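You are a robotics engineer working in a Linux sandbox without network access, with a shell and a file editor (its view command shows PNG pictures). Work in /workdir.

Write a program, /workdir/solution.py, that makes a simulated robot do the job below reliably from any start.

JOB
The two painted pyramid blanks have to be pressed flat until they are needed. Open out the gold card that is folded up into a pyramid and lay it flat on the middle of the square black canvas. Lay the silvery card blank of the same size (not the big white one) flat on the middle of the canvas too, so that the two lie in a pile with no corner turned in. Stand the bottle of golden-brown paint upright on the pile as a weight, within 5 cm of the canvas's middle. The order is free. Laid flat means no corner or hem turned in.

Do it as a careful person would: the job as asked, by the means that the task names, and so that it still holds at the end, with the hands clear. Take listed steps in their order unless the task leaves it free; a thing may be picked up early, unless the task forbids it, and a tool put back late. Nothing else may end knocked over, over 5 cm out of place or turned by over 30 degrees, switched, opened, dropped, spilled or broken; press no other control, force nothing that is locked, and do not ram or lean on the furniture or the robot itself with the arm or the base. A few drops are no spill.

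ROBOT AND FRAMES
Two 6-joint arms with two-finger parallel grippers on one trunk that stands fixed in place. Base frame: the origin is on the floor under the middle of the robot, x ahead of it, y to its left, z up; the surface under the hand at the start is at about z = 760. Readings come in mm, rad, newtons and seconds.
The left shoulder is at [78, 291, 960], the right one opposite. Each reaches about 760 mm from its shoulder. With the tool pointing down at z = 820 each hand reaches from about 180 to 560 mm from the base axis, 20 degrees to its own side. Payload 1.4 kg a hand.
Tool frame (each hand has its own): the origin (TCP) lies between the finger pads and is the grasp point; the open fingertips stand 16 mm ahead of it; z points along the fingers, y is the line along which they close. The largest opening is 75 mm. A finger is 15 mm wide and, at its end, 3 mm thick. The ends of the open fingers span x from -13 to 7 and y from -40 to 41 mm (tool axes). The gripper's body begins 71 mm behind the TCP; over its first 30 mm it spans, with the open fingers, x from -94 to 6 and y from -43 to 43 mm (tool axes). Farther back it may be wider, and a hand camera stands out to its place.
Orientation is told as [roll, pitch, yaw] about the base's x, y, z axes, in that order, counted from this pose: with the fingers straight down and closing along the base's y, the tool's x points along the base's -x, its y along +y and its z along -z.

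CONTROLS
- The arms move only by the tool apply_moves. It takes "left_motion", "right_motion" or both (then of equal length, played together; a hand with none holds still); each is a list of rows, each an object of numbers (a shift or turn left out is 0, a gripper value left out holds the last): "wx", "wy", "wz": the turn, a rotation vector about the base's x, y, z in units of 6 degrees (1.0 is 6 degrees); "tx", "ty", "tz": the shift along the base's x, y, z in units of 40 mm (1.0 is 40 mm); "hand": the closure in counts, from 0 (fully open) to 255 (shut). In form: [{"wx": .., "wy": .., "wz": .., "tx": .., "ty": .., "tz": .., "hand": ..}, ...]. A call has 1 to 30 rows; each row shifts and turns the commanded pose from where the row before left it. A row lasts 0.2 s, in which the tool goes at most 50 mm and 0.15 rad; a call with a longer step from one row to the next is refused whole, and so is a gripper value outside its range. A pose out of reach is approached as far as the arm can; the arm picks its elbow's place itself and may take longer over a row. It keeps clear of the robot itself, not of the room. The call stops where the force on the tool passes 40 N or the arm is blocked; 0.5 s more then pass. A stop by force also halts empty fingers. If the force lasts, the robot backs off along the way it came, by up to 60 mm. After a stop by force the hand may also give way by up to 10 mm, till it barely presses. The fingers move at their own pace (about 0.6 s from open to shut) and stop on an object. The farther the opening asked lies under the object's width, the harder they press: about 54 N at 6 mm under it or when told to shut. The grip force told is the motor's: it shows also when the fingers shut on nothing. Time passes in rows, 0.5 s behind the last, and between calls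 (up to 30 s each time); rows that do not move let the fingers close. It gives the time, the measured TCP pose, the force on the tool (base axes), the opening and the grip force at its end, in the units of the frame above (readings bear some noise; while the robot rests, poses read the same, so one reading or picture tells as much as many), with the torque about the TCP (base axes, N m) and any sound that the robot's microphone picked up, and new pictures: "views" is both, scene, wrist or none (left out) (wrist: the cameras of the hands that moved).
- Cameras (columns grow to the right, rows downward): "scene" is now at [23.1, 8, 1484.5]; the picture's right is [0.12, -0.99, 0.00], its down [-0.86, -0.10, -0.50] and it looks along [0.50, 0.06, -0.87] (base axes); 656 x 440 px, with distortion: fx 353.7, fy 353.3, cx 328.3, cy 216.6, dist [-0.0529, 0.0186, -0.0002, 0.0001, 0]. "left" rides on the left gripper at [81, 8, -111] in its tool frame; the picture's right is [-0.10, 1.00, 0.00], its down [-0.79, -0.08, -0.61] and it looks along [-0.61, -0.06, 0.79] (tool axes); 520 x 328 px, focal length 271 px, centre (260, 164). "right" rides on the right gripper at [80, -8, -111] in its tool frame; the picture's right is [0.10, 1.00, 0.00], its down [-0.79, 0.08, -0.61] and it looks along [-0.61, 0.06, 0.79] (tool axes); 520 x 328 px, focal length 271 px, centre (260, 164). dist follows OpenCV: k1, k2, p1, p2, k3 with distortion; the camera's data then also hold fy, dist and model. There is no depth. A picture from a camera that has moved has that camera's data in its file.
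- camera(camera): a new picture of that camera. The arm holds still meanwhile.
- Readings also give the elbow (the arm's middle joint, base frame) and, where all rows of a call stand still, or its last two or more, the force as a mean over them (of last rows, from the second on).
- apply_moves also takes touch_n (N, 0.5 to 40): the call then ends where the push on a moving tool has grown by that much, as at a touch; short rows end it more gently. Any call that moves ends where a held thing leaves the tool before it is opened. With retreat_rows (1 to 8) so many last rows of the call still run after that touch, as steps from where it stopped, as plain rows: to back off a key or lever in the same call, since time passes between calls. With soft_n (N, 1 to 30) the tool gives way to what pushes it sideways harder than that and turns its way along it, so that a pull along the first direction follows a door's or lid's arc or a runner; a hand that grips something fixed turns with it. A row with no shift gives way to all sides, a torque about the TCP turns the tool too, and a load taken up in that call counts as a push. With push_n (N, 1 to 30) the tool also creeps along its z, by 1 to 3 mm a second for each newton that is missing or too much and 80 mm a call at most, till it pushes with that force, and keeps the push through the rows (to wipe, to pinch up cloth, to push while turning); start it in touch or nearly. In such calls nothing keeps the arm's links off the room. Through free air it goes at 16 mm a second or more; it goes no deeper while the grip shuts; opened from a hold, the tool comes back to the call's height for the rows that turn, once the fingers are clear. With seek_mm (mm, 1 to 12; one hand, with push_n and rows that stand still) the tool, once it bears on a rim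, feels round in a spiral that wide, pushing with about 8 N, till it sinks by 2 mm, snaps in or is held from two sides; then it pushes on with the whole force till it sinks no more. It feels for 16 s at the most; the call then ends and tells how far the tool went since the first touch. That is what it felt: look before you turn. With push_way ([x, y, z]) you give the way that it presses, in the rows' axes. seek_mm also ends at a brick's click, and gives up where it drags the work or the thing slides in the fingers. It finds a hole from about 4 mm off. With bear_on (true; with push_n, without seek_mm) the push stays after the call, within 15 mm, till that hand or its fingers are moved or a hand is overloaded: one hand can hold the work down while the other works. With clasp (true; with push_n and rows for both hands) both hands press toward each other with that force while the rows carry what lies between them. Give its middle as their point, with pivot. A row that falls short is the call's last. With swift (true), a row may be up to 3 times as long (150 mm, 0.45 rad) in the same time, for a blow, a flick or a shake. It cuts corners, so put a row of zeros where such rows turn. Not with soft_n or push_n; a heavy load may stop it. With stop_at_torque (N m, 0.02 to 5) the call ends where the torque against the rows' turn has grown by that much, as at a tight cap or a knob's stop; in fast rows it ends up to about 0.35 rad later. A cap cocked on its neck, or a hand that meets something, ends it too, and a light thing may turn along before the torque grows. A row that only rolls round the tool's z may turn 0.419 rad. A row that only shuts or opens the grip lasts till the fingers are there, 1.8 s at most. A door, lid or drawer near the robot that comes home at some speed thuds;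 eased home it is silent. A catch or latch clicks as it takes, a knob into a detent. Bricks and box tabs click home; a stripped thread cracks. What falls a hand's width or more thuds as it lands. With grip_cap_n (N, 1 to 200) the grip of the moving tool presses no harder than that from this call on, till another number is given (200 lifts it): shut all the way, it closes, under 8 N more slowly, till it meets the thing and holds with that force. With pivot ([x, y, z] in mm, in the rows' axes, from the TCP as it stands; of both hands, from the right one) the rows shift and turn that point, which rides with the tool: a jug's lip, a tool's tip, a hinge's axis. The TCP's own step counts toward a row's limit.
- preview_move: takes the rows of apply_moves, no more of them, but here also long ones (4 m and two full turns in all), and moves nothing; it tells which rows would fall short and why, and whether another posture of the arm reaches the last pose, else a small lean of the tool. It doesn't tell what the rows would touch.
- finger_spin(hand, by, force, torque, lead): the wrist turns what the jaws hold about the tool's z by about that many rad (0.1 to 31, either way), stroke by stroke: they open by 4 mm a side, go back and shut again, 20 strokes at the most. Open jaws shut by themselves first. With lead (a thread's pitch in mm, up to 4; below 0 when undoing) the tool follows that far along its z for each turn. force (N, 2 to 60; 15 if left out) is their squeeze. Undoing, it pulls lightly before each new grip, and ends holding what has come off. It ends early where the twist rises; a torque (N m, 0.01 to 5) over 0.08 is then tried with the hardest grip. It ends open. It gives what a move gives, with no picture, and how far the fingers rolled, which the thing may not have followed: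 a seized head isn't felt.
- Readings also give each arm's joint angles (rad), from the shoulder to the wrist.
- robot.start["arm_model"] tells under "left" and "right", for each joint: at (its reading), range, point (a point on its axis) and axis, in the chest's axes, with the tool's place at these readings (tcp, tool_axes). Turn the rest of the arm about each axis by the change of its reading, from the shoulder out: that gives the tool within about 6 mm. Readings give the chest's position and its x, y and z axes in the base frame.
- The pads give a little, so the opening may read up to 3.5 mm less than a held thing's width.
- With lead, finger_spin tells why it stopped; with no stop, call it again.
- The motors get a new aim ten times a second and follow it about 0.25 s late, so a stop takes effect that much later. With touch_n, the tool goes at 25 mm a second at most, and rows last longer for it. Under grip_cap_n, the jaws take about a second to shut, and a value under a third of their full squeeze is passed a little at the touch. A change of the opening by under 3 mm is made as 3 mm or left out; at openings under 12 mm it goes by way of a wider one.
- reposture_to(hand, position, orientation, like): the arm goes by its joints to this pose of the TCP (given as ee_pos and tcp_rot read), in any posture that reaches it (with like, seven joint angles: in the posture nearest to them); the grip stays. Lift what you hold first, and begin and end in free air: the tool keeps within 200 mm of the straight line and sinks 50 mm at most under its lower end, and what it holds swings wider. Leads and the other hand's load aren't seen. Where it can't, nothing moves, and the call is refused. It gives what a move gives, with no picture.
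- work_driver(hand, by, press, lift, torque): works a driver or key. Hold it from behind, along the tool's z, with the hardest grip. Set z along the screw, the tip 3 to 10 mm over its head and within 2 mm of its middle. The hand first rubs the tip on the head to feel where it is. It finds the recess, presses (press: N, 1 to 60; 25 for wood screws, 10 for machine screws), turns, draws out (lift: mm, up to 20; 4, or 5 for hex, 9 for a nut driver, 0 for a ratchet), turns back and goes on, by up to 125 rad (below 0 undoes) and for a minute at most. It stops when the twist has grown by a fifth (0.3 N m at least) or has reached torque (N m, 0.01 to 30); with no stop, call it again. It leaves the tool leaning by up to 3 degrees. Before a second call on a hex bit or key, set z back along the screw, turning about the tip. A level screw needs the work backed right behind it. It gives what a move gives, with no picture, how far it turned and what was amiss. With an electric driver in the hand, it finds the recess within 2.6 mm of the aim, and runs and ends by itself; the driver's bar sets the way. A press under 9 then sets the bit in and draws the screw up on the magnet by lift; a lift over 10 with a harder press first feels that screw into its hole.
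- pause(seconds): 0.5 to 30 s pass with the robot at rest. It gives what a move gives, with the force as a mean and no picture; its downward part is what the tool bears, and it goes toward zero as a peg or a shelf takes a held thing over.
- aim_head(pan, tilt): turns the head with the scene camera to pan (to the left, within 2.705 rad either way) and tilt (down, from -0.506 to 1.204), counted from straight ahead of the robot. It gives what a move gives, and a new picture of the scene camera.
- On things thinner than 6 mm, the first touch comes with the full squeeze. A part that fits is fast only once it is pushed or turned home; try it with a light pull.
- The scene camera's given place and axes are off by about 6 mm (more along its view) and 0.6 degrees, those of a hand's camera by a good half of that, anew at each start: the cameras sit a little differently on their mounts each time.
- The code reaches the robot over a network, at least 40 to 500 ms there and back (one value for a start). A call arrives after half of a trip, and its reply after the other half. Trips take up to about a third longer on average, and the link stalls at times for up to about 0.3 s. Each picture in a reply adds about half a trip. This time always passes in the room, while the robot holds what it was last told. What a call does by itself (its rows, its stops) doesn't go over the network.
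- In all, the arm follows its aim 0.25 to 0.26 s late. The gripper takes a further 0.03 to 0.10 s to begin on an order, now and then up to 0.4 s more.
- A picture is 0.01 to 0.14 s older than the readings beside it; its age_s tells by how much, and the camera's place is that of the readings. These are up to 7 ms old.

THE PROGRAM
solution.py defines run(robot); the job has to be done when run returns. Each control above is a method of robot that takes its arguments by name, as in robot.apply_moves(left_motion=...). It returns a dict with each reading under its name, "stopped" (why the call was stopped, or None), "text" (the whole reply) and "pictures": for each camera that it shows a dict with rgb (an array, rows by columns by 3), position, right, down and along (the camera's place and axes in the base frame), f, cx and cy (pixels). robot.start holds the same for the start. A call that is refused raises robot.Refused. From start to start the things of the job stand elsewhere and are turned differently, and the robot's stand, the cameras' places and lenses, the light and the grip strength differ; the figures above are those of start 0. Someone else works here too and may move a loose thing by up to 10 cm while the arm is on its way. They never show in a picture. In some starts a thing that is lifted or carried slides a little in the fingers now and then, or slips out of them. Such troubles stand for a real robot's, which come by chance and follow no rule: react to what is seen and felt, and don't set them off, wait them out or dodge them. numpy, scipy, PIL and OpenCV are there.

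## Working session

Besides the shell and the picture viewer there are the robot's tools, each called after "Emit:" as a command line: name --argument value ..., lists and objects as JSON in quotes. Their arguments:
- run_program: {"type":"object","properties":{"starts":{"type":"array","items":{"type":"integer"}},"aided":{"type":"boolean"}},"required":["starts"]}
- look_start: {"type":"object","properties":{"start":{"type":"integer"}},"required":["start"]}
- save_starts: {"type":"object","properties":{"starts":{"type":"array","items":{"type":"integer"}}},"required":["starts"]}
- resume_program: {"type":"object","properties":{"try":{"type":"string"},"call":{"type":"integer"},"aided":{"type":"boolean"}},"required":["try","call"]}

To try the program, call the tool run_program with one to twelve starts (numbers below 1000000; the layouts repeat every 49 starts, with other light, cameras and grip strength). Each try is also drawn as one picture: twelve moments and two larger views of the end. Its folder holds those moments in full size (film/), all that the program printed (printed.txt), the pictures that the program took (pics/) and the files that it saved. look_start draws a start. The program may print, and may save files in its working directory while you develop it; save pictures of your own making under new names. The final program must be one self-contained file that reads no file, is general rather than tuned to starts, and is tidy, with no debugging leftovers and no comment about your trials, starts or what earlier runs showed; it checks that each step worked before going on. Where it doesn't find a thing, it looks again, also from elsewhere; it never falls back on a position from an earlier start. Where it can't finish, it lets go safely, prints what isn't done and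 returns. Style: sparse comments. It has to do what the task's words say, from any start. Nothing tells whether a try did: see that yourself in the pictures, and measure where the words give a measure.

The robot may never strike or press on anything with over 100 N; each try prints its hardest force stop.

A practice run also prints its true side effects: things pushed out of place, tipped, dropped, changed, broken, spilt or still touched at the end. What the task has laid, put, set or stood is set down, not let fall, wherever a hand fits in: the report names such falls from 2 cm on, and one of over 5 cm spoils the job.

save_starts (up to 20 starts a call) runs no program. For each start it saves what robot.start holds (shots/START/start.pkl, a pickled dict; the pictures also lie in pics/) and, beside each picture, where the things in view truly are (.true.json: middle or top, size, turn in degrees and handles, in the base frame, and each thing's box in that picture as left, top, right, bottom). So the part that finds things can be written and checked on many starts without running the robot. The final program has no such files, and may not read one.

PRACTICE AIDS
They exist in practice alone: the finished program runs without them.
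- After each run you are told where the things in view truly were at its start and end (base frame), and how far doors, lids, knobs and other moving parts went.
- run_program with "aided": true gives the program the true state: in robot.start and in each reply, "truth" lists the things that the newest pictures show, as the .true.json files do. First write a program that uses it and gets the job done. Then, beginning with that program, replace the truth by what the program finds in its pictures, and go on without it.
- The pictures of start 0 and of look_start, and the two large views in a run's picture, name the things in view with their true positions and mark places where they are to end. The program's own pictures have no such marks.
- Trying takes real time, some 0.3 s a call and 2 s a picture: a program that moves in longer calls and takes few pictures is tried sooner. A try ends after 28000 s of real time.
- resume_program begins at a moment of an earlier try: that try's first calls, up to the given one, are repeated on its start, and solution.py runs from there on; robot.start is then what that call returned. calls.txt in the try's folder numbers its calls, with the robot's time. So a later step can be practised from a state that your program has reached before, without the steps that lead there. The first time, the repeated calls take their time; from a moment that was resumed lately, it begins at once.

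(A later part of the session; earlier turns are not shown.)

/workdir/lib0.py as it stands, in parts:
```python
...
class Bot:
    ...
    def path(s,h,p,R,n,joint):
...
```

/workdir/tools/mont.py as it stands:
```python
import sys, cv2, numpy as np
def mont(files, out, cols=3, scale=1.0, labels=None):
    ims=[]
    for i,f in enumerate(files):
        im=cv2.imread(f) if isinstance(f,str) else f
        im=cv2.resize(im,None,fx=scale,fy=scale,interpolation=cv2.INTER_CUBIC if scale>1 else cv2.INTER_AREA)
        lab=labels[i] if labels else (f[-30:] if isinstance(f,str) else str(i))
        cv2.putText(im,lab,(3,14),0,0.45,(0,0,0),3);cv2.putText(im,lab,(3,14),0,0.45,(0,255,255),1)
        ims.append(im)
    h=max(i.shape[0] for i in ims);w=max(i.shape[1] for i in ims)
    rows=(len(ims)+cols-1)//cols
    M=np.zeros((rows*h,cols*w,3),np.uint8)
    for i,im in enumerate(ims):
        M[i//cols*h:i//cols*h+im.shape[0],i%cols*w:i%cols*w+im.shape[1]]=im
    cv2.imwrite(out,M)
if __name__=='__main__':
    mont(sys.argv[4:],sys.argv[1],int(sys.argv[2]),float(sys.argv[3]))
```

Emit:
run_program --starts '[186,187,188,189,190,191,192,193,194,195]'

```text
start 186: the program ran to its end; ended at 252 s after 142 calls; force stops 0; side effects: none; picture: runs/059_start186/film.png
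truly, at the start (base frame, mm): folded gold pyramid middle [676.0, 92.0, 792.0], its own corners [[553.0, 100.0, 767.0], [553.0, 91.0, 767.0], [739.0, -18.0, 762.0], [745.0, 198.0, 762.0]], 73% lying open; middle of the canvas top [275.0, 16.0, 775.0], turned 180.0 degrees; top silver blank middle [622.0, 89.0, 764.0], its own corners [[724.0, -49.0, 764.0], [778.0, 160.0, 761.0], [565.0, 214.0, 767.0], [508.0, 9.0, 766.0]], 100% lying open; gold paint bottle middle [449.0, -318.0, 807.0], turned -121.0 degrees; black canvas panel middle [275.0, 16.0, 768.0], turned 180.0 degrees; gold paint cap middle [449.0, -318.0, 849.0], turned -121.0 degrees; big white pyramid blank middle [514.0, 386.0, 761.0], its own corners [[375.0, 544.0, 762.0], [311.0, 284.0, 761.0], [606.0, 236.0, 764.0], [648.0, 495.0, 765.0]], 100% lying open; dish of gold paint middle [540.0, -430.0, 774.0], turned 90.0 degrees
truly, at the end (base frame, mm): folded gold pyramid middle [260.0, 23.0, 778.0], its own corners [[105.0, -43.0, 780.0], [298.0, -141.0, 779.0], [395.0, 51.0, 780.0], [203.0, 149.0, 783.0]], 100% lying open; middle of the canvas top [275.0, 16.0, 775.0], turned 180.0 degrees; top silver blank middle [261.0, 5.0, 776.0], its own corners [[418.0, 74.0, 777.0], [226.0, 173.0, 777.0], [127.0, -23.0, 778.0], [314.0, -124.0, 779.0]], 100% lying open; gold paint bottle middle [274.0, -7.0, 824.0], turned -65.0 degrees; dial middle [240.0, -520.0, 808.0], turned to 0.0 degrees (shut 0.0, open 355.0); small spray bottle trigger middle [271.0, -699.0, 940.0], turned to -0.0 degrees (shut 0.0, open 20.0); kitchen timer middle [240.0, -520.0, 777.0], turned 100.0 degrees; small spray bottle middle [260.0, -670.0, 872.0], turned 110.0 degrees; brush rinsing jar middle [400.0, -550.0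, 807.0], turned 90.0 degrees; dish of gold paint middle [540.0, -430.0, 774.0], turned 90.0 degrees; big white pyramid blank middle [514.0, 386.0, 761.0], its own corners [[375.0, 544.0, 762.0], [311.0, 284.0, 761.0], [606.0, 236.0, 764.0], [648.0, 495.0, 765.0]], 100% lying open; dish of white glue middle [465.0, 675.0, 774.0], turned 90.0 degrees; sponge middle [500.0, -660.0, 775.0]; strip of clear tape middle [373.0, 804.0, 809.0], its own corners [[402.0, 793.0, 807.0], [403.0, 812.0, 807.0], [343.0, 815.0, 810.0], [342.0, 796.0, 810.0]], 100% lying open
truly, parts that move: dial turns from 0 (shut) to 355 (open) degrees: 0 at the start, 0 to 0 on the way, 0 at the end; small spray bottle trigger turns from 0 (shut) to 20 (open) degrees: -0 at the start, -0 to -0 on the way, -0 at the end
Trouble: the bottle was not brought all the way
Done.

start 187: the program ran to its end; ended at 250 s after 142 calls; force stops 0; side effects: none; picture: runs/059_start187/film.png
truly, at the start (base frame, mm): folded gold pyramid middle [676.0, 92.0, 792.0], its own corners [[553.0, 100.0, 767.0], [553.0, 91.0, 767.0], [739.0, -18.0, 762.0], [745.0, 198.0, 762.0]], 73% lying open; middle of the canvas top [318.0, 4.0, 775.0], turned 28.0 degrees; top silver blank middle [622.0, 89.0, 764.0], its own corners [[724.0, -49.0, 764.0], [778.0, 160.0, 761.0], [565.0, 213.0, 767.0], [508.0, 9.0, 766.0]], 100% lying open; gold paint bottle middle [433.0, -305.0, 807.0], turned 132.0 degrees; black canvas panel middle [318.0, 4.0, 768.0], turned 28.0 degrees; gold paint cap middle [433.0, -305.0, 849.0], turned 132.0 degrees
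truly, at the end (base frame, mm): folded gold pyramid middle [315.0, 2.0, 777.0], its own corners [[149.0, -27.0, 778.0], [314.0, -166.0, 779.0], [453.0, -2.0, 781.0], [288.0, 137.0, 781.0]], 100% lying open; middle of the canvas top [318.0, 4.0, 775.0], turned 28.0 degrees; top silver blank middle [306.0, -1.0, 777.0], its own corners [[477.0, -8.0, 777.0], [347.0, 165.0, 778.0], [172.0, 32.0, 778.0], [297.0, -141.0, 779.0]], 100% lying open; gold paint bottle middle [309.0, 1.0, 824.0], turned -179.0 degrees; dial middle [240.0, -520.0, 808.0], turned to 0.0 degrees (shut 0.0, open 355.0); kitchen timer middle [240.0, -520.0, 777.0], turned 100.0 degrees; small spray bottle middle [260.0, -670.0, 872.0], turned 110.0 degrees; brush rinsing jar middle [400.0, -550.0, 807.0], turned 90.0 degrees; big white pyramid blank middle [514.0, 386.0, 761.0], its own corners [[376.0, 544.0, 762.0], [311.0, 284.0, 761.0], [606.0, 236.0, 764.0], [648.0, 495.0, 765.0]], 100% lying open; dish of gold paint middle [540.0, -430.0, 774.0], turned 90.0 degrees; dish of white glue middle [465.0, 675.0, 774.0], turned 90.0 degrees; sponge middle [500.0, -660.0, 775.0]
truly, parts that move: dial turns from 0 (shut) to 355 (open) degrees: 0 at the start, 0 to 0 on the way, 0 at the end
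Done.

start 188: the program ran to its end; ended at 197 s after 119 calls; force stops 0; side effects: none; picture: runs/059_start188/film.png
truly, at the start (base frame, mm): folded gold pyramid middle [726.0, 142.0, 792.0], its own corners [[603.0, 150.0, 767.0], [603.0, 141.0, 767.0], [789.0, 32.0, 762.0], [795.0, 248.0, 762.0]], 73% lying open; middle of the canvas top [367.0, -34.0, 775.0], turned 57.0 degrees; top silver blank middle [672.0, 139.0, 764.0], its own corners [[774.0, 1.0, 764.0], [828.0, 210.0, 761.0], [615.0, 264.0, 767.0], [558.0, 59.0, 766.0]], 100% lying open; gold paint bottle middle [557.0, -285.0, 807.0], turned -9.0 degrees; black canvas panel middle [367.0, -34.0, 768.0], turned 57.0 degrees; gold paint cap middle [557.0, -285.0, 849.0], turned -9.0 degrees; dial middle [290.0, -470.0, 808.0], turned to 0.0 degrees (shut 0.0, open 355.0); kitchen timer middle [290.0, -470.0, 777.0], turned 100.0 degrees
truly, at the end (base frame, mm): folded gold pyramid middle [370.0, -32.0, 778.0], its own corners [[202.0, -42.0, 779.0], [350.0, -199.0, 780.0], [507.0, -51.0, 781.0], [359.0, 105.0, 782.0]], 100% lying open; middle of the canvas top [367.0, -34.0, 775.0], turned 57.0 degrees; top silver blank middle [366.0, -44.0, 776.0], its own corners [[537.0, -58.0, 777.0], [414.0, 121.0, 777.0], [234.0, -6.0, 778.0], [351.0, -183.0, 779.0]], 100% lying open; gold paint bottle middle [361.0, -45.0, 824.0], turned 29.0 degrees; small spray bottle trigger middle [321.0, -649.0, 940.0], turned to -0.0 degrees (shut 0.0, open 20.0); dial middle [290.0, -470.0, 808.0], turned to 0.0 degrees (shut 0.0, open 355.0); small spray bottle middle [310.0, -620.0, 872.0], turned 110.0 degrees; kitchen timer middle [290.0, -470.0, 777.0], turned 100.0 degrees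; brush rinsing jar middle [450.0, -500.0, 807.0], turned 90.0 degrees; big white pyramid blank middle [564.0, 436.0, 761.0], its own corners [[425.0, 594.0, 762.0], [361.0, 334.0, 761.0], [656.0, 286.0, 764.0], [698.0, 545.0, 765.0]], 100% lying open; sponge middle [550.0, -610.0, 775.0]; dish of gold paint middle [590.0, -380.0, 774.0], turned 90.0 degrees
truly, parts that move: dial turns from 0 (shut) to 355 (open) degrees: 0 at the start, 0 to 0 on the way, 0 at the end; small spray bottle trigger turns from 0 (shut) to 20 (open) degrees: -0 at the start, -0 to -0 on the way, -0 at the end
Done.

start 189: the program ran to its end; ended at 159 s after 98 calls; force stops 0; side effects: none; picture: runs/059_start189/film.png
truly, at the start (base frame, mm): folded gold pyramid middle [726.0, 142.0, 792.0], its own corners [[603.0, 150.0, 767.0], [603.0, 141.0, 767.0], [789.0, 32.0, 762.0], [795.0, 248.0, 762.0]], 73% lying open; middle of the canvas top [375.0, 6.0, 775.0], turned -153.0 degrees; top silver blank middle [672.0, 139.0, 764.0], its own corners [[774.0, 1.0, 764.0], [828.0, 210.0, 761.0], [615.0, 263.0, 767.0], [558.0, 59.0, 766.0]], 100% lying open; gold paint bottle middle [502.0, -239.0, 807.0], turned -176.0 degrees; black canvas panel middle [375.0, 6.0, 768.0], turned -153.0 degrees; gold paint cap middle [502.0, -239.0, 849.0], turned -176.0 degrees; dial middle [290.0, -470.0, 808.0], turned to 0.0 degrees (shut 0.0, open 355.0)
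truly, at the end (base frame, mm): folded gold pyramid middle [387.0, 23.0, 778.0], its own corners [[219.0, 32.0, 779.0], [349.0, -141.0, 779.0], [521.0, -11.0, 782.0], [392.0, 161.0, 781.0]], 100% lying open; middle of the canvas top [375.0, 6.0, 775.0], turned -153.0 degrees; top silver blank middle [378.0, 3.0, 777.0], its own corners [[543.0, -43.0, 777.0], [457.0, 156.0, 777.0], [257.0, 66.0, 778.0], [337.0, -131.0, 780.0]], 100% lying open; gold paint bottle middle [367.0, 17.0, 824.0], turned -140.0 degrees; dial middle [290.0, -470.0, 808.0], turned to 0.0 degrees (shut 0.0, open 355.0); small spray bottle middle [310.0, -620.0, 872.0], turned 110.0 degrees; kitchen timer middle [290.0, -470.0, 777.0], turned 100.0 degrees; brush rinsing jar middle [450.0, -500.0, 807.0], turned 90.0 degrees; big white pyramid blank middle [564.0, 436.0, 761.0], its own corners [[426.0, 594.0, 762.0], [361.0, 334.0, 761.0], [656.0, 286.0, 764.0], [698.0, 545.0, 765.0]], 100% lying open; sponge middle [550.0, -610.0, 775.0]; dish of gold paint middle [590.0, -380.0, 774.0], turned 90.0 degrees
truly, parts that move: dial turns from 0 (shut) to 355 (open) degrees: 0 at the start, 0 to 0 on the way, 0 at the end
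Done.

start 190: the program ran to its end; ended at 190 s after 105 calls; force stops 0; side effects: none; picture: runs/059_start190/film.png
truly, at the start (base frame, mm): folded gold pyramid middle [676.0, 92.0, 792.0], its own corners [[553.0, 100.0, 767.0], [553.0, 91.0, 767.0], [739.0, -18.0, 762.0], [745.0, 198.0, 762.0]], 73% lying open; middle of the canvas top [326.0, -50.0, 775.0], turned -164.0 degrees; top silver blank middle [622.0, 89.0, 764.0], its own corners [[724.0, -49.0, 764.0], [778.0, 160.0, 761.0], [565.0, 214.0, 767.0], [508.0, 9.0, 766.0]], 100% lying open; gold paint bottle middle [653.0, -174.0, 807.0], turned -153.0 degrees; black canvas panel middle [326.0, -50.0, 768.0], turned -164.0 degrees; gold paint cap middle [653.0, -174.0, 849.0], turned -153.0 degrees; dial middle [240.0, -520.0, 808.0], turned to 0.0 degrees (shut 0.0, open 355.0); big white pyramid blank middle [514.0, 386.0, 761.0], its own corners [[375.0, 544.0, 762.0], [311.0, 284.0, 761.0], [606.0, 236.0, 764.0], [648.0, 495.0, 765.0]], 100% lying open; kitchen timer middle [240.0, -520.0, 777.0], turned 100.0 degrees; dish of gold paint middle [540.0, -430.0, 774.0], turned 90.0 degrees; brush rinsing jar middle [400.0, -550.0, 807.0], turned 90.0 degrees
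truly, at the end (base frame, mm): folded gold pyramid middle [323.0, -49.0, 778.0], its own corners [[156.0, -68.0, 779.0], [312.0, -217.0, 780.0], [460.0, -61.0, 782.0], [305.0, 88.0, 781.0]], 100% lying open; middle of the canvas top [326.0, -50.0, 775.0], turned -164.0 degrees; top silver blank middle [318.0, -59.0, 777.0], its own corners [[489.0, -70.0, 777.0], [363.0, 106.0, 778.0], [185.0, -22.0, 778.0], [305.0, -198.0, 779.0]], 100% lying open; gold paint bottle middle [311.0, -53.0, 824.0], turned -122.0 degrees; dial middle [240.0, -520.0, 808.0], turned to 0.0 degrees (shut 0.0, open 355.0); kitchen timer middle [240.0, -520.0, 777.0], turned 100.0 degrees; small spray bottle middle [260.0, -670.0, 872.0], turned 110.0 degrees; brush rinsing jar middle [400.0, -550.0, 807.0], turned 90.0 degrees; dish of gold paint middle [540.0, -430.0, 774.0], turned 90.0 degrees; big white pyramid blank middle [514.0, 386.0, 761.0], its own corners [[375.0, 544.0, 762.0], [311.0, 284.0, 761.0], [606.0, 236.0, 764.0], [648.0, 495.0, 765.0]], 100% lying open; dish of white glue middle [465.0, 675.0, 774.0], turned 90.0 degrees; sponge middle [500.0, -660.0, 775.0]
truly, parts that move: dial turns from 0 (shut) to 355 (open) degrees: 0 at the start, 0 to 0 on the way, 0 at the end
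Done.

start 191: the program ran to its end; ended at 210 s after 120 calls; force stops 0; side effects: none; picture: runs/059_start191/film.png
truly, at the start (base frame, mm): folded gold pyramid middle [726.0, 142.0, 792.0], its own corners [[603.0, 150.0, 767.0], [603.0, 141.0, 767.0], [789.0, 32.0, 762.0], [795.0, 248.0, 762.0]], 73% lying open; middle of the canvas top [395.0, 53.0, 775.0], turned 91.0 degrees; top silver blank middle [672.0, 139.0, 764.0], its own corners [[774.0, 1.0, 764.0], [828.0, 210.0, 761.0], [615.0, 264.0, 767.0], [558.0, 59.0, 766.0]], 100% lying open; gold paint bottle middle [671.0, -103.0, 807.0], turned -144.0 degrees; black canvas panel middle [395.0, 53.0, 768.0], turned 91.0 degrees; gold paint cap middle [671.0, -103.0, 849.0], turned -144.0 degrees; kitchen timer middle [290.0, -470.0, 777.0], turned 100.0 degrees; dish of gold paint middle [590.0, -380.0, 774.0], turned 90.0 degrees; brush rinsing jar middle [450.0, -500.0, 807.0], turned 90.0 degrees
truly, at the end (base frame, mm): folded gold pyramid middle [397.0, 61.0, 777.0], its own corners [[230.0, 82.0, 779.0], [348.0, -99.0, 779.0], [528.0, 18.0, 781.0], [411.0, 199.0, 781.0]], 100% lying open; middle of the canvas top [395.0, 53.0, 775.0], turned 91.0 degrees; top silver blank middle [386.0, 51.0, 777.0], its own corners [[549.0, -3.0, 777.0], [472.0, 200.0, 777.0], [267.0, 120.0, 778.0], [339.0, -80.0, 779.0]], 100% lying open; gold paint bottle middle [396.0, 51.0, 824.0], turned -115.0 degrees; small spray bottle trigger middle [321.0, -649.0, 940.0], turned to -0.0 degrees (shut 0.0, open 20.0); dial middle [290.0, -470.0, 808.0], turned to 0.0 degrees (shut 0.0, open 355.0); small spray bottle middle [310.0, -620.0, 872.0], turned 110.0 degrees; kitchen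 timer middle [290.0, -470.0, 777.0], turned 100.0 degrees; brush rinsing jar middle [450.0, -500.0, 807.0], turned 90.0 degrees; big white pyramid blank middle [564.0, 436.0, 761.0], its own corners [[425.0, 594.0, 762.0], [361.0, 334.0, 761.0], [656.0, 286.0, 764.0], [698.0, 545.0, 765.0]], 100% lying open; sponge middle [550.0, -610.0, 775.0]; dish of gold paint middle [590.0, -380.0, 774.0], turned 90.0 degrees
truly, parts that move: dial turns from 0 (shut) to 355 (open) degrees: 0 at the start, 0 to 0 on the way, 0 at the end; small spray bottle trigger turns from 0 (shut) to 20 (open) degrees: -0 at the start, -0 to -0 on the way, -0 at the end
Done.

start 192: the program ran to its end; ended at 217 s after 122 calls; force stops 0; side effects: none; picture: runs/059_start192/film.png
truly, at the start (base frame, mm): folded gold pyramid middle [726.0, 92.0, 792.0], its own corners [[603.0, 100.0, 767.0], [603.0, 91.0, 767.0], [789.0, -18.0, 762.0], [795.0, 198.0, 762.0]], 73% lying open; middle of the canvas top [351.0, 39.0, 775.0], turned -122.0 degrees; top silver blank middle [672.0, 89.0, 764.0], its own corners [[774.0, -49.0, 764.0], [828.0, 160.0, 761.0], [615.0, 213.0, 767.0], [558.0, 9.0, 766.0]], 100% lying open; gold paint bottle middle [621.0, -219.0, 807.0], turned 131.0 degrees; black canvas panel middle [351.0, 39.0, 768.0], turned -122.0 degrees; big white pyramid blank middle [564.0, 386.0, 761.0], its own corners [[426.0, 544.0, 762.0], [361.0, 284.0, 761.0], [656.0, 236.0, 764.0], [698.0, 495.0, 765.0]], 100% lying open
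truly, at the end (base frame, mm): folded gold pyramid middle [344.0, 33.0, 778.0], its own corners [[176.0, 28.0, 780.0], [320.0, -133.0, 780.0], [480.0, 10.0, 781.0], [337.0, 171.0, 781.0]], 100% lying open; middle of the canvas top [351.0, 39.0, 775.0], turned -122.0 degrees; top silver blank middle [341.0, 22.0, 776.0], its own corners [[513.0, 26.0, 777.0], [373.0, 191.0, 777.0], [206.0, 47.0, 778.0], [341.0, -118.0, 779.0]], 100% lying open; gold paint bottle middle [336.0, 22.0, 824.0], turned 172.0 degrees; dial middle [290.0, -520.0, 808.0], turned to 0.0 degrees (shut 0.0, open 355.0); kitchen timer middle [290.0, -520.0, 777.0], turned 100.0 degrees; small spray bottle middle [310.0, -670.0, 872.0], turned 110.0 degrees; brush rinsing jar middle [450.0, -550.0, 807.0], turned 90.0 degrees; dish of gold paint middle [590.0, -430.0, 774.0], turned 90.0 degrees; big white pyramid blank middle [564.0, 386.0, 761.0], its own corners [[426.0, 544.0, 762.0], [361.0, 284.0, 761.0], [656.0, 236.0, 764.0], [698.0, 495.0, 765.0]], 100% lying open; dish of white glue middle [515.0, 675.0, 774.0], turned 90.0 degrees; sponge middle [550.0, -660.0, 775.0]
truly, parts that move: dial turns from 0 (shut) to 355 (open) degrees: 0 at the start, 0 to 0 on the way, 0 at the end
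Done.

start 193: the program ran to its end; ended at 207 s after 122 calls; force stops 0; side effects: none; picture: runs/059_start193/film.png
truly, at the start (base frame, mm): folded gold pyramid middle [726.0, 142.0, 792.0], its own corners [[603.0, 150.0, 767.0], [603.0, 141.0, 767.0], [789.0, 32.0, 762.0], [795.0, 248.0, 762.0]], 73% lying open; middle of the canvas top [392.0, 71.0, 775.0], turned -84.0 degrees; top silver blank middle [672.0, 139.0, 764.0], its own corners [[774.0, 1.0, 764.0], [828.0, 210.0, 761.0], [615.0, 264.0, 767.0], [558.0, 59.0, 766.0]], 100% lying open; gold paint bottle middle [491.0, -234.0, 807.0], turned 44.0 degrees; gold paint cap middle [491.0, -234.0, 849.0], turned 44.0 degrees; black canvas panel middle [392.0, 71.0, 768.0], turned -84.0 degrees; kitchen timer middle [290.0, -470.0, 777.0], turned 100.0 degrees; dish of gold paint middle [590.0, -380.0, 774.0], turned 90.0 degrees; brush rinsing jar middle [450.0, -500.0, 807.0], turned 90.0 degrees
truly, at the end (base frame, mm): folded gold pyramid middle [395.0, 76.0, 778.0], its own corners [[237.0, 133.0, 780.0], [312.0, -70.0, 780.0], [514.0, 6.0, 781.0], [439.0, 207.0, 781.0]], 100% lying open; middle of the canvas top [392.0, 71.0, 775.0], turned -84.0 degrees; top silver blank middle [386.0, 67.0, 776.0], its own corners [[543.0, -2.0, 777.0], [486.0, 207.0, 777.0], [275.0, 146.0, 778.0], [327.0, -60.0, 779.0]], 100% lying open; gold paint bottle middle [385.0, 67.0, 824.0], turned 84.0 degrees; small spray bottle trigger middle [321.0, -649.0, 940.0], turned to -0.0 degrees (shut 0.0, open 20.0); dial middle [290.0, -470.0, 808.0], turned to 0.0 degrees (shut 0.0, open 355.0); small spray bottle middle [310.0, -620.0, 872.0], turned 110.0 degrees; kitchen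 timer middle [290.0, -470.0, 777.0], turned 100.0 degrees; brush rinsing jar middle [450.0, -500.0, 807.0], turned 90.0 degrees; sponge middle [550.0, -610.0, 775.0]; big white pyramid blank middle [564.0, 436.0, 761.0], its own corners [[425.0, 594.0, 762.0], [361.0, 334.0, 761.0], [656.0, 286.0, 764.0], [698.0, 545.0, 765.0]], 100% lying open; dish of gold paint middle [590.0, -380.0, 774.0], turned 90.0 degrees
truly, parts that move: dial turns from 0 (shut) to 355 (open) degrees: 0 at the start, 0 to 0 on the way, 0 at the end; small spray bottle trigger turns from 0 (shut) to 20 (open) degrees: -0 at the start, -0 to -0 on the way, -0 at the end
Done.

start 194: the program ran to its end; ended at 190 s after 99 calls; force stops 0; side effects: none; picture: runs/059_start194/film.png
truly, at the start (base frame, mm): folded gold pyramid middle [676.0, 92.0, 792.0], its own corners [[553.0, 100.0, 767.0], [553.0, 91.0, 767.0], [739.0, -18.0, 762.0], [745.0, 198.0, 762.0]], 73% lying open; middle of the canvas top [291.0, 27.0, 775.0], turned -72.0 degrees; top silver blank middle [622.0, 89.0, 764.0], its own corners [[724.0, -49.0, 764.0], [778.0, 160.0, 761.0], [565.0, 213.0, 767.0], [508.0, 9.0, 766.0]], 100% lying open; gold paint bottle middle [544.0, -281.0, 807.0], turned -91.0 degrees; black canvas panel middle [291.0, 27.0, 768.0], turned -72.0 degrees; gold paint cap middle [544.0, -281.0, 849.0], turned -91.0 degrees
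truly, at the end (base frame, mm): folded gold pyramid middle [286.0, 46.0, 777.0], its own corners [[125.0, -2.0, 780.0], [305.0, -121.0, 779.0], [424.0, 59.0, 782.0], [244.0, 178.0, 781.0]], 100% lying open; middle of the canvas top [291.0, 27.0, 775.0], turned -72.0 degrees; top silver blank middle [278.0, 21.0, 777.0], its own corners [[448.0, 40.0, 777.0], [294.0, 192.0, 777.0], [142.0, 34.0, 778.0], [290.0, -119.0, 780.0]], 100% lying open; gold paint bottle middle [276.0, 36.0, 824.0], turned -38.0 degrees; dial middle [240.0, -520.0, 808.0], turned to 0.0 degrees (shut 0.0, open 355.0); small spray bottle trigger middle [270.0, -699.0, 940.0], turned to -0.0 degrees (shut 0.0, open 20.0); small spray bottle middle [260.0, -670.0, 872.0], turned 110.0 degrees; kitchen timer middle [240.0, -520.0, 777.0], turned 100.0 degrees; brush rinsing jar middle [400.0, -550.0, 807.0], turned 90.0 degrees; big white pyramid blank middle [514.0, 386.0, 761.0], its own corners [[376.0, 544.0, 762.0], [311.0, 284.0, 761.0], [606.0, 236.0, 764.0], [648.0, 495.0, 765.0]], 100% lying open; dish of gold paint middle [540.0, -430.0, 774.0], turned 90.0 degrees; dish of white glue middle [465.0, 675.0, 774.0], turned 90.0 degrees; sponge middle [500.0, -660.0, 775.0]
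truly, parts that move: dial turns from 0 (shut) to 355 (open) degrees: 0 at the start, 0 to 0 on the way, 0 at the end; small spray bottle trigger turns from 0 (shut) to 20 (open) degrees: -0 at the start, -0 to -0 on the way, -0 at the end
Done.

start 195: the program ran to its end; ended at 372 s after 174 calls; force stops 0; side effects: none; picture: runs/059_start195/film.png
truly, at the start (base frame, mm): folded gold pyramid middle [625.0, 260.0, 792.0], its own corners [[532.0, 179.0, 767.0], [539.0, 172.0, 767.0], [747.0, 227.0, 762.0], [599.0, 384.0, 762.0]], 73% lying open; middle of the canvas top [447.0, -100.0, 775.0], turned -15.0 degrees; top silver blank middle [590.0, 220.0, 764.0], its own corners [[759.0, 194.0, 764.0], [649.0, 381.0, 761.0], [461.0, 268.0, 767.0], [565.0, 82.0, 766.0]], 100% lying open; gold paint bottle middle [736.0, -203.0, 807.0], turned 180.0 degrees; black canvas panel middle [447.0, -100.0, 768.0], turned -15.0 degrees; big white pyramid blank middle [303.0, 353.0, 761.0], its own corners [[93.0, 367.0, 762.0], [231.0, 138.0, 761.0], [474.0, 313.0, 764.0], [320.0, 525.0, 765.0]], 100% lying open
truly, at the end (base frame, mm): folded gold pyramid middle [566.0, -134.0, 789.0], its own corners [[552.0, 32.0, 785.0], [407.0, -117.0, 844.0], [544.0, -269.0, 775.0], [700.0, -122.0, 760.0]], 100% lying open; middle of the canvas top [447.0, -100.0, 775.0], turned -15.0 degrees; top silver blank middle [405.0, -177.0, 829.0], its own corners [[481.0, -255.0, 967.0], [520.0, -183.0, 776.0], [337.0, -61.0, 777.0], [364.0, -273.0, 777.0]], 64% lying open; gold paint bottle middle [736.0, -203.0, 807.0], turned 180.0 degrees; big white pyramid blank middle [303.0, 353.0, 761.0], its own corners [[93.0, 367.0, 762.0], [231.0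, 138.0, 761.0], [474.0, 313.0, 764.0], [320.0, 525.0, 765.0]], 100% lying open; strip of clear tape middle [-70.0, 527.0, 809.0], its own corners [[-45.0, 542.0, 808.0], [-59.0, 554.0, 808.0], [-96.0, 512.0, 810.0], [-81.0, 499.0, 810.0]], 100% lying open; strip of clear tape middle [-93.0, 549.0, 809.0], its own corners [[-64.0, 562.0, 807.0], [-77.0, 576.0, 807.0], [-121.0, 536.0, 810.0], [-109.0, 522.0, 810.0]], 100% lying open; strip of clear tape middle [-115.0, 572.0, 810.0], its own corners [[-90.0, 585.0, 808.0], [-104.0, 598.0, 808.0], [-140.0, 559.0, 810.0], [-126.0, 546.0, 810.0]], 100% lying open; tape rail middle [-117.0, 548.0, 785.0], turned 135.0 degrees; strip of clear tape middle [-138.0, 595.0, 809.0], its own corners [[-109.0, 605.0, 807.0], [-121.0, 620.0, 807.0], [-166.0, 584.0, 810.0], [-154.0, 569.0, 810.0]], 100% lying open
truly, parts that move: dial turns from 0 (shut) to 355 (open) degrees: 0 at the start, 0 to 0 on the way, 0 at the end
Trouble: not found: silver card
Trouble: not found: silver card
Trouble: not found: silver card
Trouble: not found: silver card
Trouble: not found: silver card
Trouble: not found: silver card
Trouble: not found: silver card
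Trouble: not found: silver card
Trouble: not found: silver card
Trouble: not found: silver card
Not done: the gold card is not on the canvas's middle; the bottle does not stand on the canvas's middle
```

```bash
cd /workdir; ls runs/059_start195/pics | grep png | sed 's/.png//' | tr '\n' ' '; ls runs/059_start195/film; python - <<'E'
import sys,cv2,glob
sys.path.insert(0,'tools')
from mont import mont
ims=[];n=[]
F=sorted(glob.glob('runs/059_start195/pics/*_scene.png'))
num=[int(f.split('/')[-1][:3]) for f in F]
F=[f for f,a in zip(F,num) if a-1 in num][:9]
for f in F: ims.append(cv2.imread(f)[90:380,150:560]);n.append(f.split('/')[-1][:3])
mont(ims,'view/a.png',3,1.2,n)
E
```

```text
000_left 000_right 000_scene 002_scene 003_scene 017_right 024_right 025_right 027_right 034_right 035_right 050_scene 055_scene 062_scene 063_scene 064_left 078_scene 079_scene 080_right 091_left 107_scene 108_scene 110_scene 111_scene 113_scene 114_scene 116_scene 117_scene 119_scene 120_scene 122_scene 123_scene 125_scene 126_scene 128_scene 129_scene 131_scene 132_scene 134_scene 135_scene 137_scene 138_scene 140_scene 141_scene 143_scene 144_scene 146_scene 147_scene 149_scene 150_scene 152_scene 153_scene 155_scene 156_scene 158_scene 159_scene 161_scene 162_scene 164_scene 165_scene 167_scene 168_scene 170_scene 171_scene 173_scene 174_scene 176_scene 177_scene 179_scene 180_scene 182_scene 183_scene 185_scene 186_scene 188_scene 189_scene 191_scene 192_scene 194_scene 195_scene 00_0s.png
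01_101s.png
02_196s.png
03_234s.png
04_265s.png
05_289s.png
06_314s.png
07_328s.png
08_340s.png
09_352s.png
10_365s.png
11_372s.png
```

View /workdir/view/a.png

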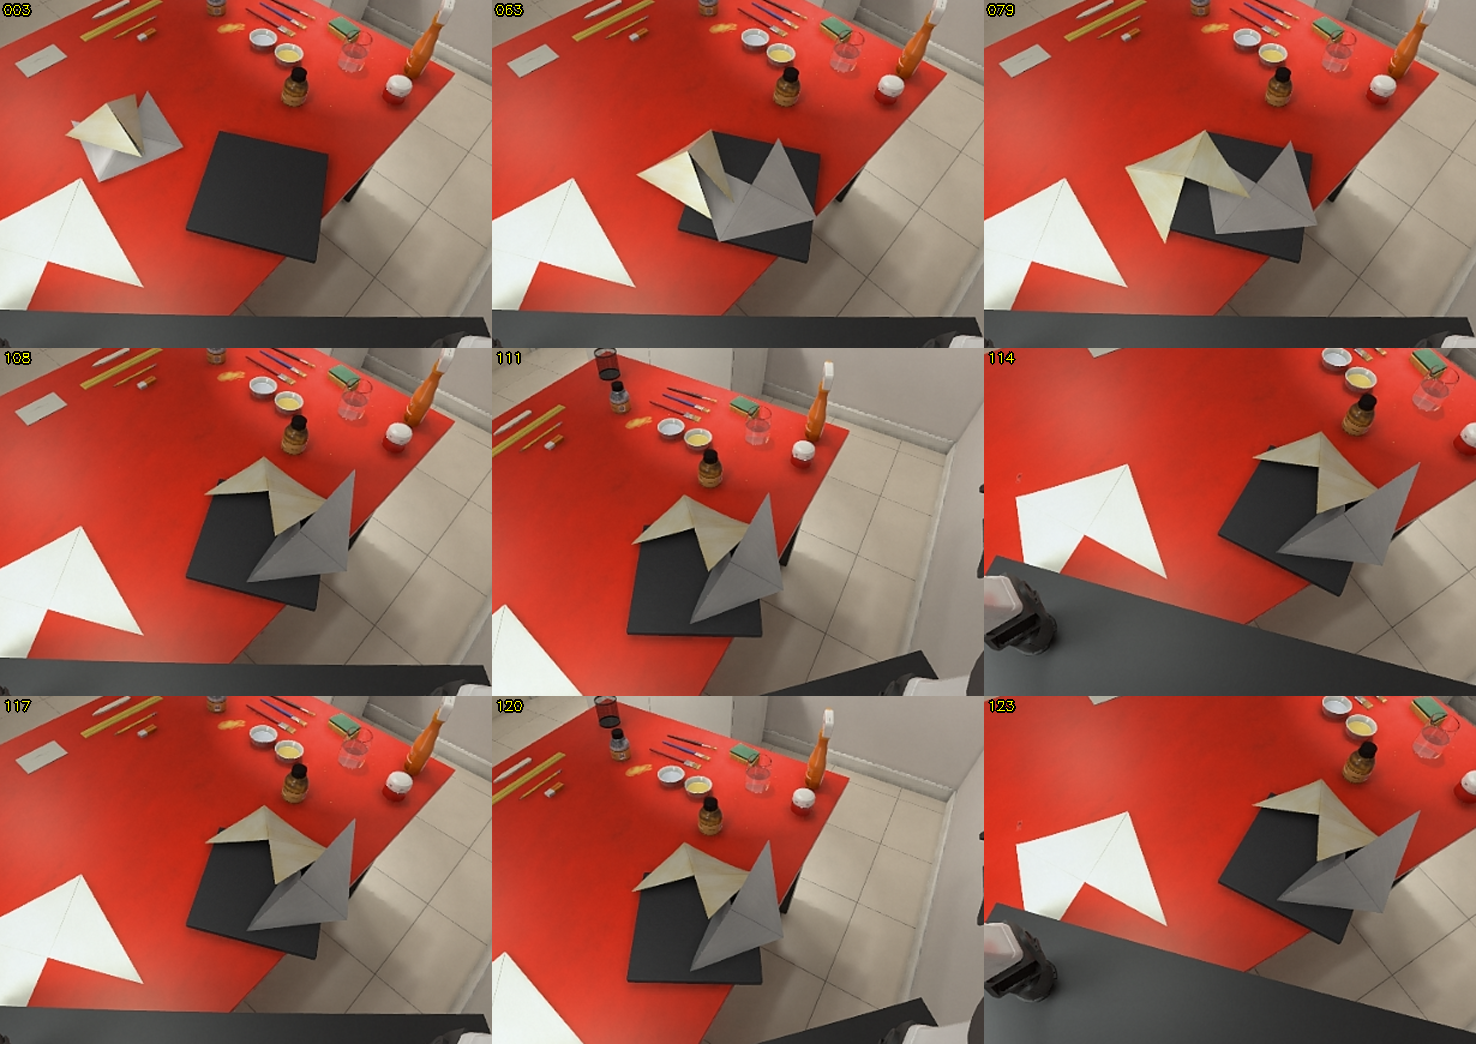

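```bash
cd /workdir && python - <<'E'
import sys,cv2,glob
sys.path.insert(0,'tools')
from mont import mont
ims=[];n=[]
for f in ['003','050','055','063']:
    ims.append(cv2.imread(f'runs/059_start195/pics/{f}_scene.png')[130:350,180:480]);n.append('195 '+f)
for r in ('051_start146','055_start158'):
    F=sorted(glob.glob(f'runs/{r}/pics/*_scene.png'))
    for k in (2,3,4,6): ims.append(cv2.imread(F[k])[130:350,180:480]);n.append(r[-3:]+' '+F[k].split('/')[-1][:3])
mont(ims,'view/a.png',4,1.3,n)
E
grep -n "camera\|aim" runs/059_start195/calls.txt | head -12; head -12 runs/051_start146/log.txt | cut -c1-220; grep -h -A1 "LOOK" runs/051_start146/log.txt | sed -n 4,9p | cut -c1-200
```

```text
2:2 5.4 s aim_head
3:3 6.0 s camera
40:40 82.5 s camera
44:44 95.5 s camera
49:49 108.9 s aim_head
50:50 109.5 s camera
62:62 138.1 s aim_head
63:63 138.8 s camera
86:86 190.3 s aim_head
87:87 191.0 s camera
89:89 196.4 s aim_head
90:90 197.1 s camera
[3] LOOK can [ 441. -109.   75.] sil [162, 335, 30, 0] gold [182, 368, 222, 88] bot [297, -104, 760] [0.92 0.9  0.76 0.76]
    TRUE can [ 447 -100] sil [163 331] c350 az 30 top 7 open 1.0 gold [181 363] c402 az -137 top 91 open 0.73 w [303 353] bot [ 289 -103] z 0.0 tilt 0
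room [0. 0. 0.] az 57 bottle gap 136 [75. 76. 78. 80. 85. 89.] {'slant': 52, 'strain': 0, 'stand': 130, 'clutter': -51, 'beside': 22}
touch left tip z 769 lag -3 held 11 now 0.2
mount [ 0.3 -2.1  0.1]
hover corner [16. 13.  2.]
touch right tip z 780 lag -2 held 7 now 0.5
miss ahead 6.9 aside 1.3 True
touch right tip z 779 lag -2 held 6 now 0.6
miss ahead 17.1 aside -6.9 True
creep 1/0.8/11 1/0.5/11 1/1.4/3 1/0.8/17 0/0.7/12
grip 1.3
[44] LOOK can [ 441. -109.   76.] sil [5, 34, 52, 0] gold [11, 71, 239, 88] bot [297, -105, 760] [0.71 0.9  0.66 0.65 0.79]
    TRUE can [ 447 -100] sil [ 6 35] c18 az 52 top 44 open 1.0 gold [15 65] c65 az -117 top 101 open 0.78 w [303 353] bot [ 289 -103] z 0.0 tilt 0
[50] LOOK can [ 441. -110.   75.] sil [6, 13, 53, 0] gold [13, 53, 600, 87] bot [297, -104, 760] [0.86 0.9  0.65 0.66 0.78]
    TRUE can [ 447 -100] sil [10 12] c7 az 53 top 19 open 1.0 gold [17 45] c46 az -116 top 101 open 0.79 w [303 353] bot [ 289 -103] z 0.0 tilt 0
--
[63] LOOK can [ 441. -109.   75.] sil [8, 11, 54, 0] gold [0, 19, 604, 29] bot [296, -104, 760] [0.84 0.89 0.82 0.84 0.66]
```

View /workdir/view/a.png

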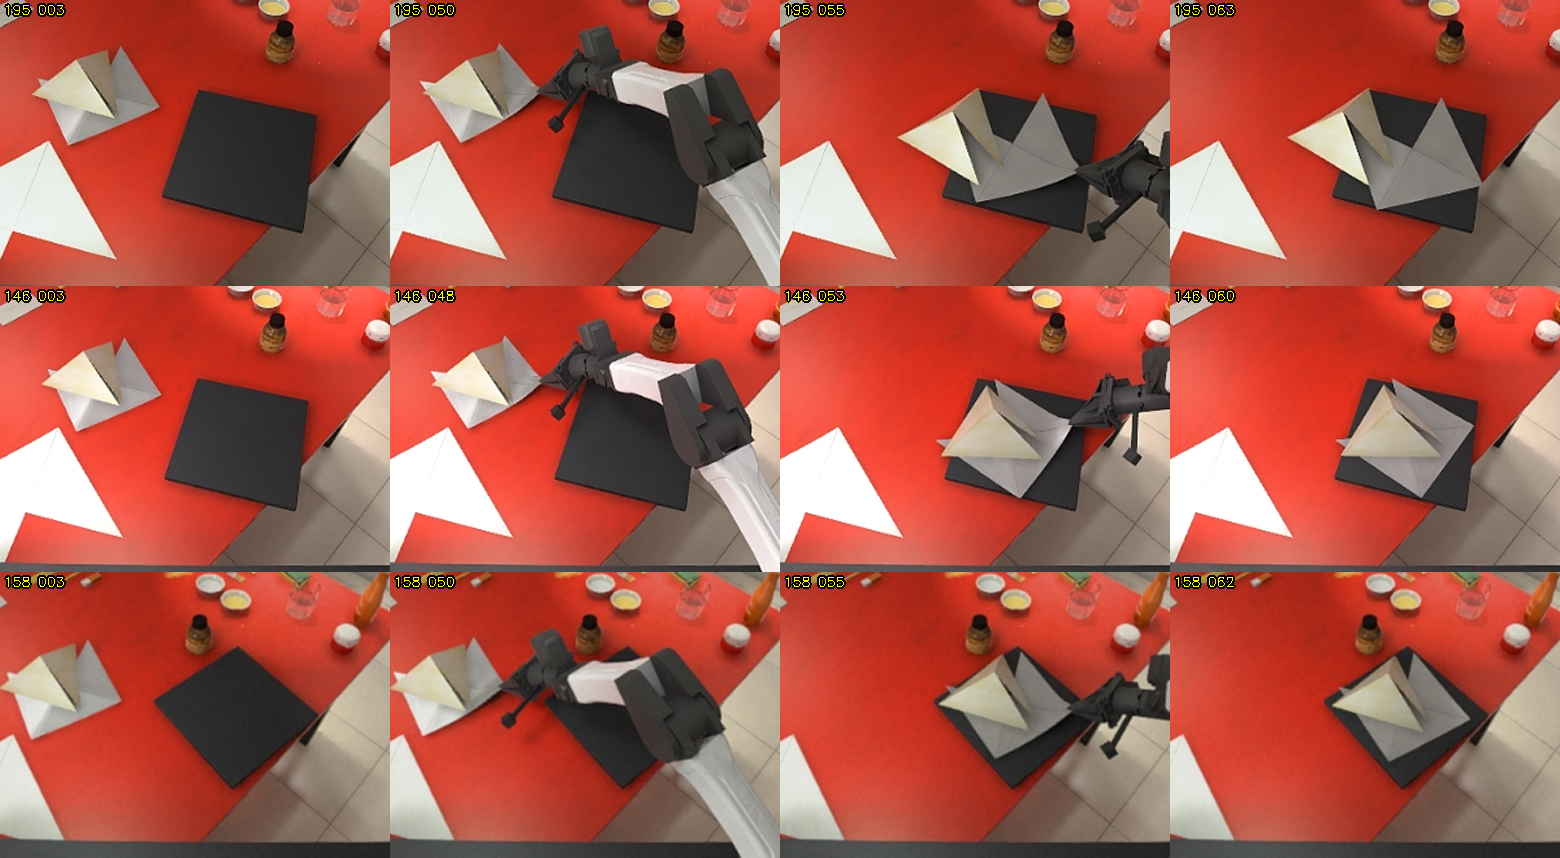

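```bash
cd /workdir && ls && cmp solution.py view/final_v9.py && echo same && wc -l solution.py src/*.py
```

```text
__pycache__
build.py
dev.py
exp1.py
lib0.py
pics
runs
shots
solution.py
src
src_v1
src_v2
src_v3
src_v4
src_v5
src_v6
src_v7
src_v8
src_v9
src_v9pre
start0
tools
view
same
  1397 solution.py
   233 src/a_motion.py
    98 src/b_view.py
   344 src/c_find.py
   191 src/d_plan.py
   561 src/e_job.py
    61 src/z_dev.py
  2885 total
```

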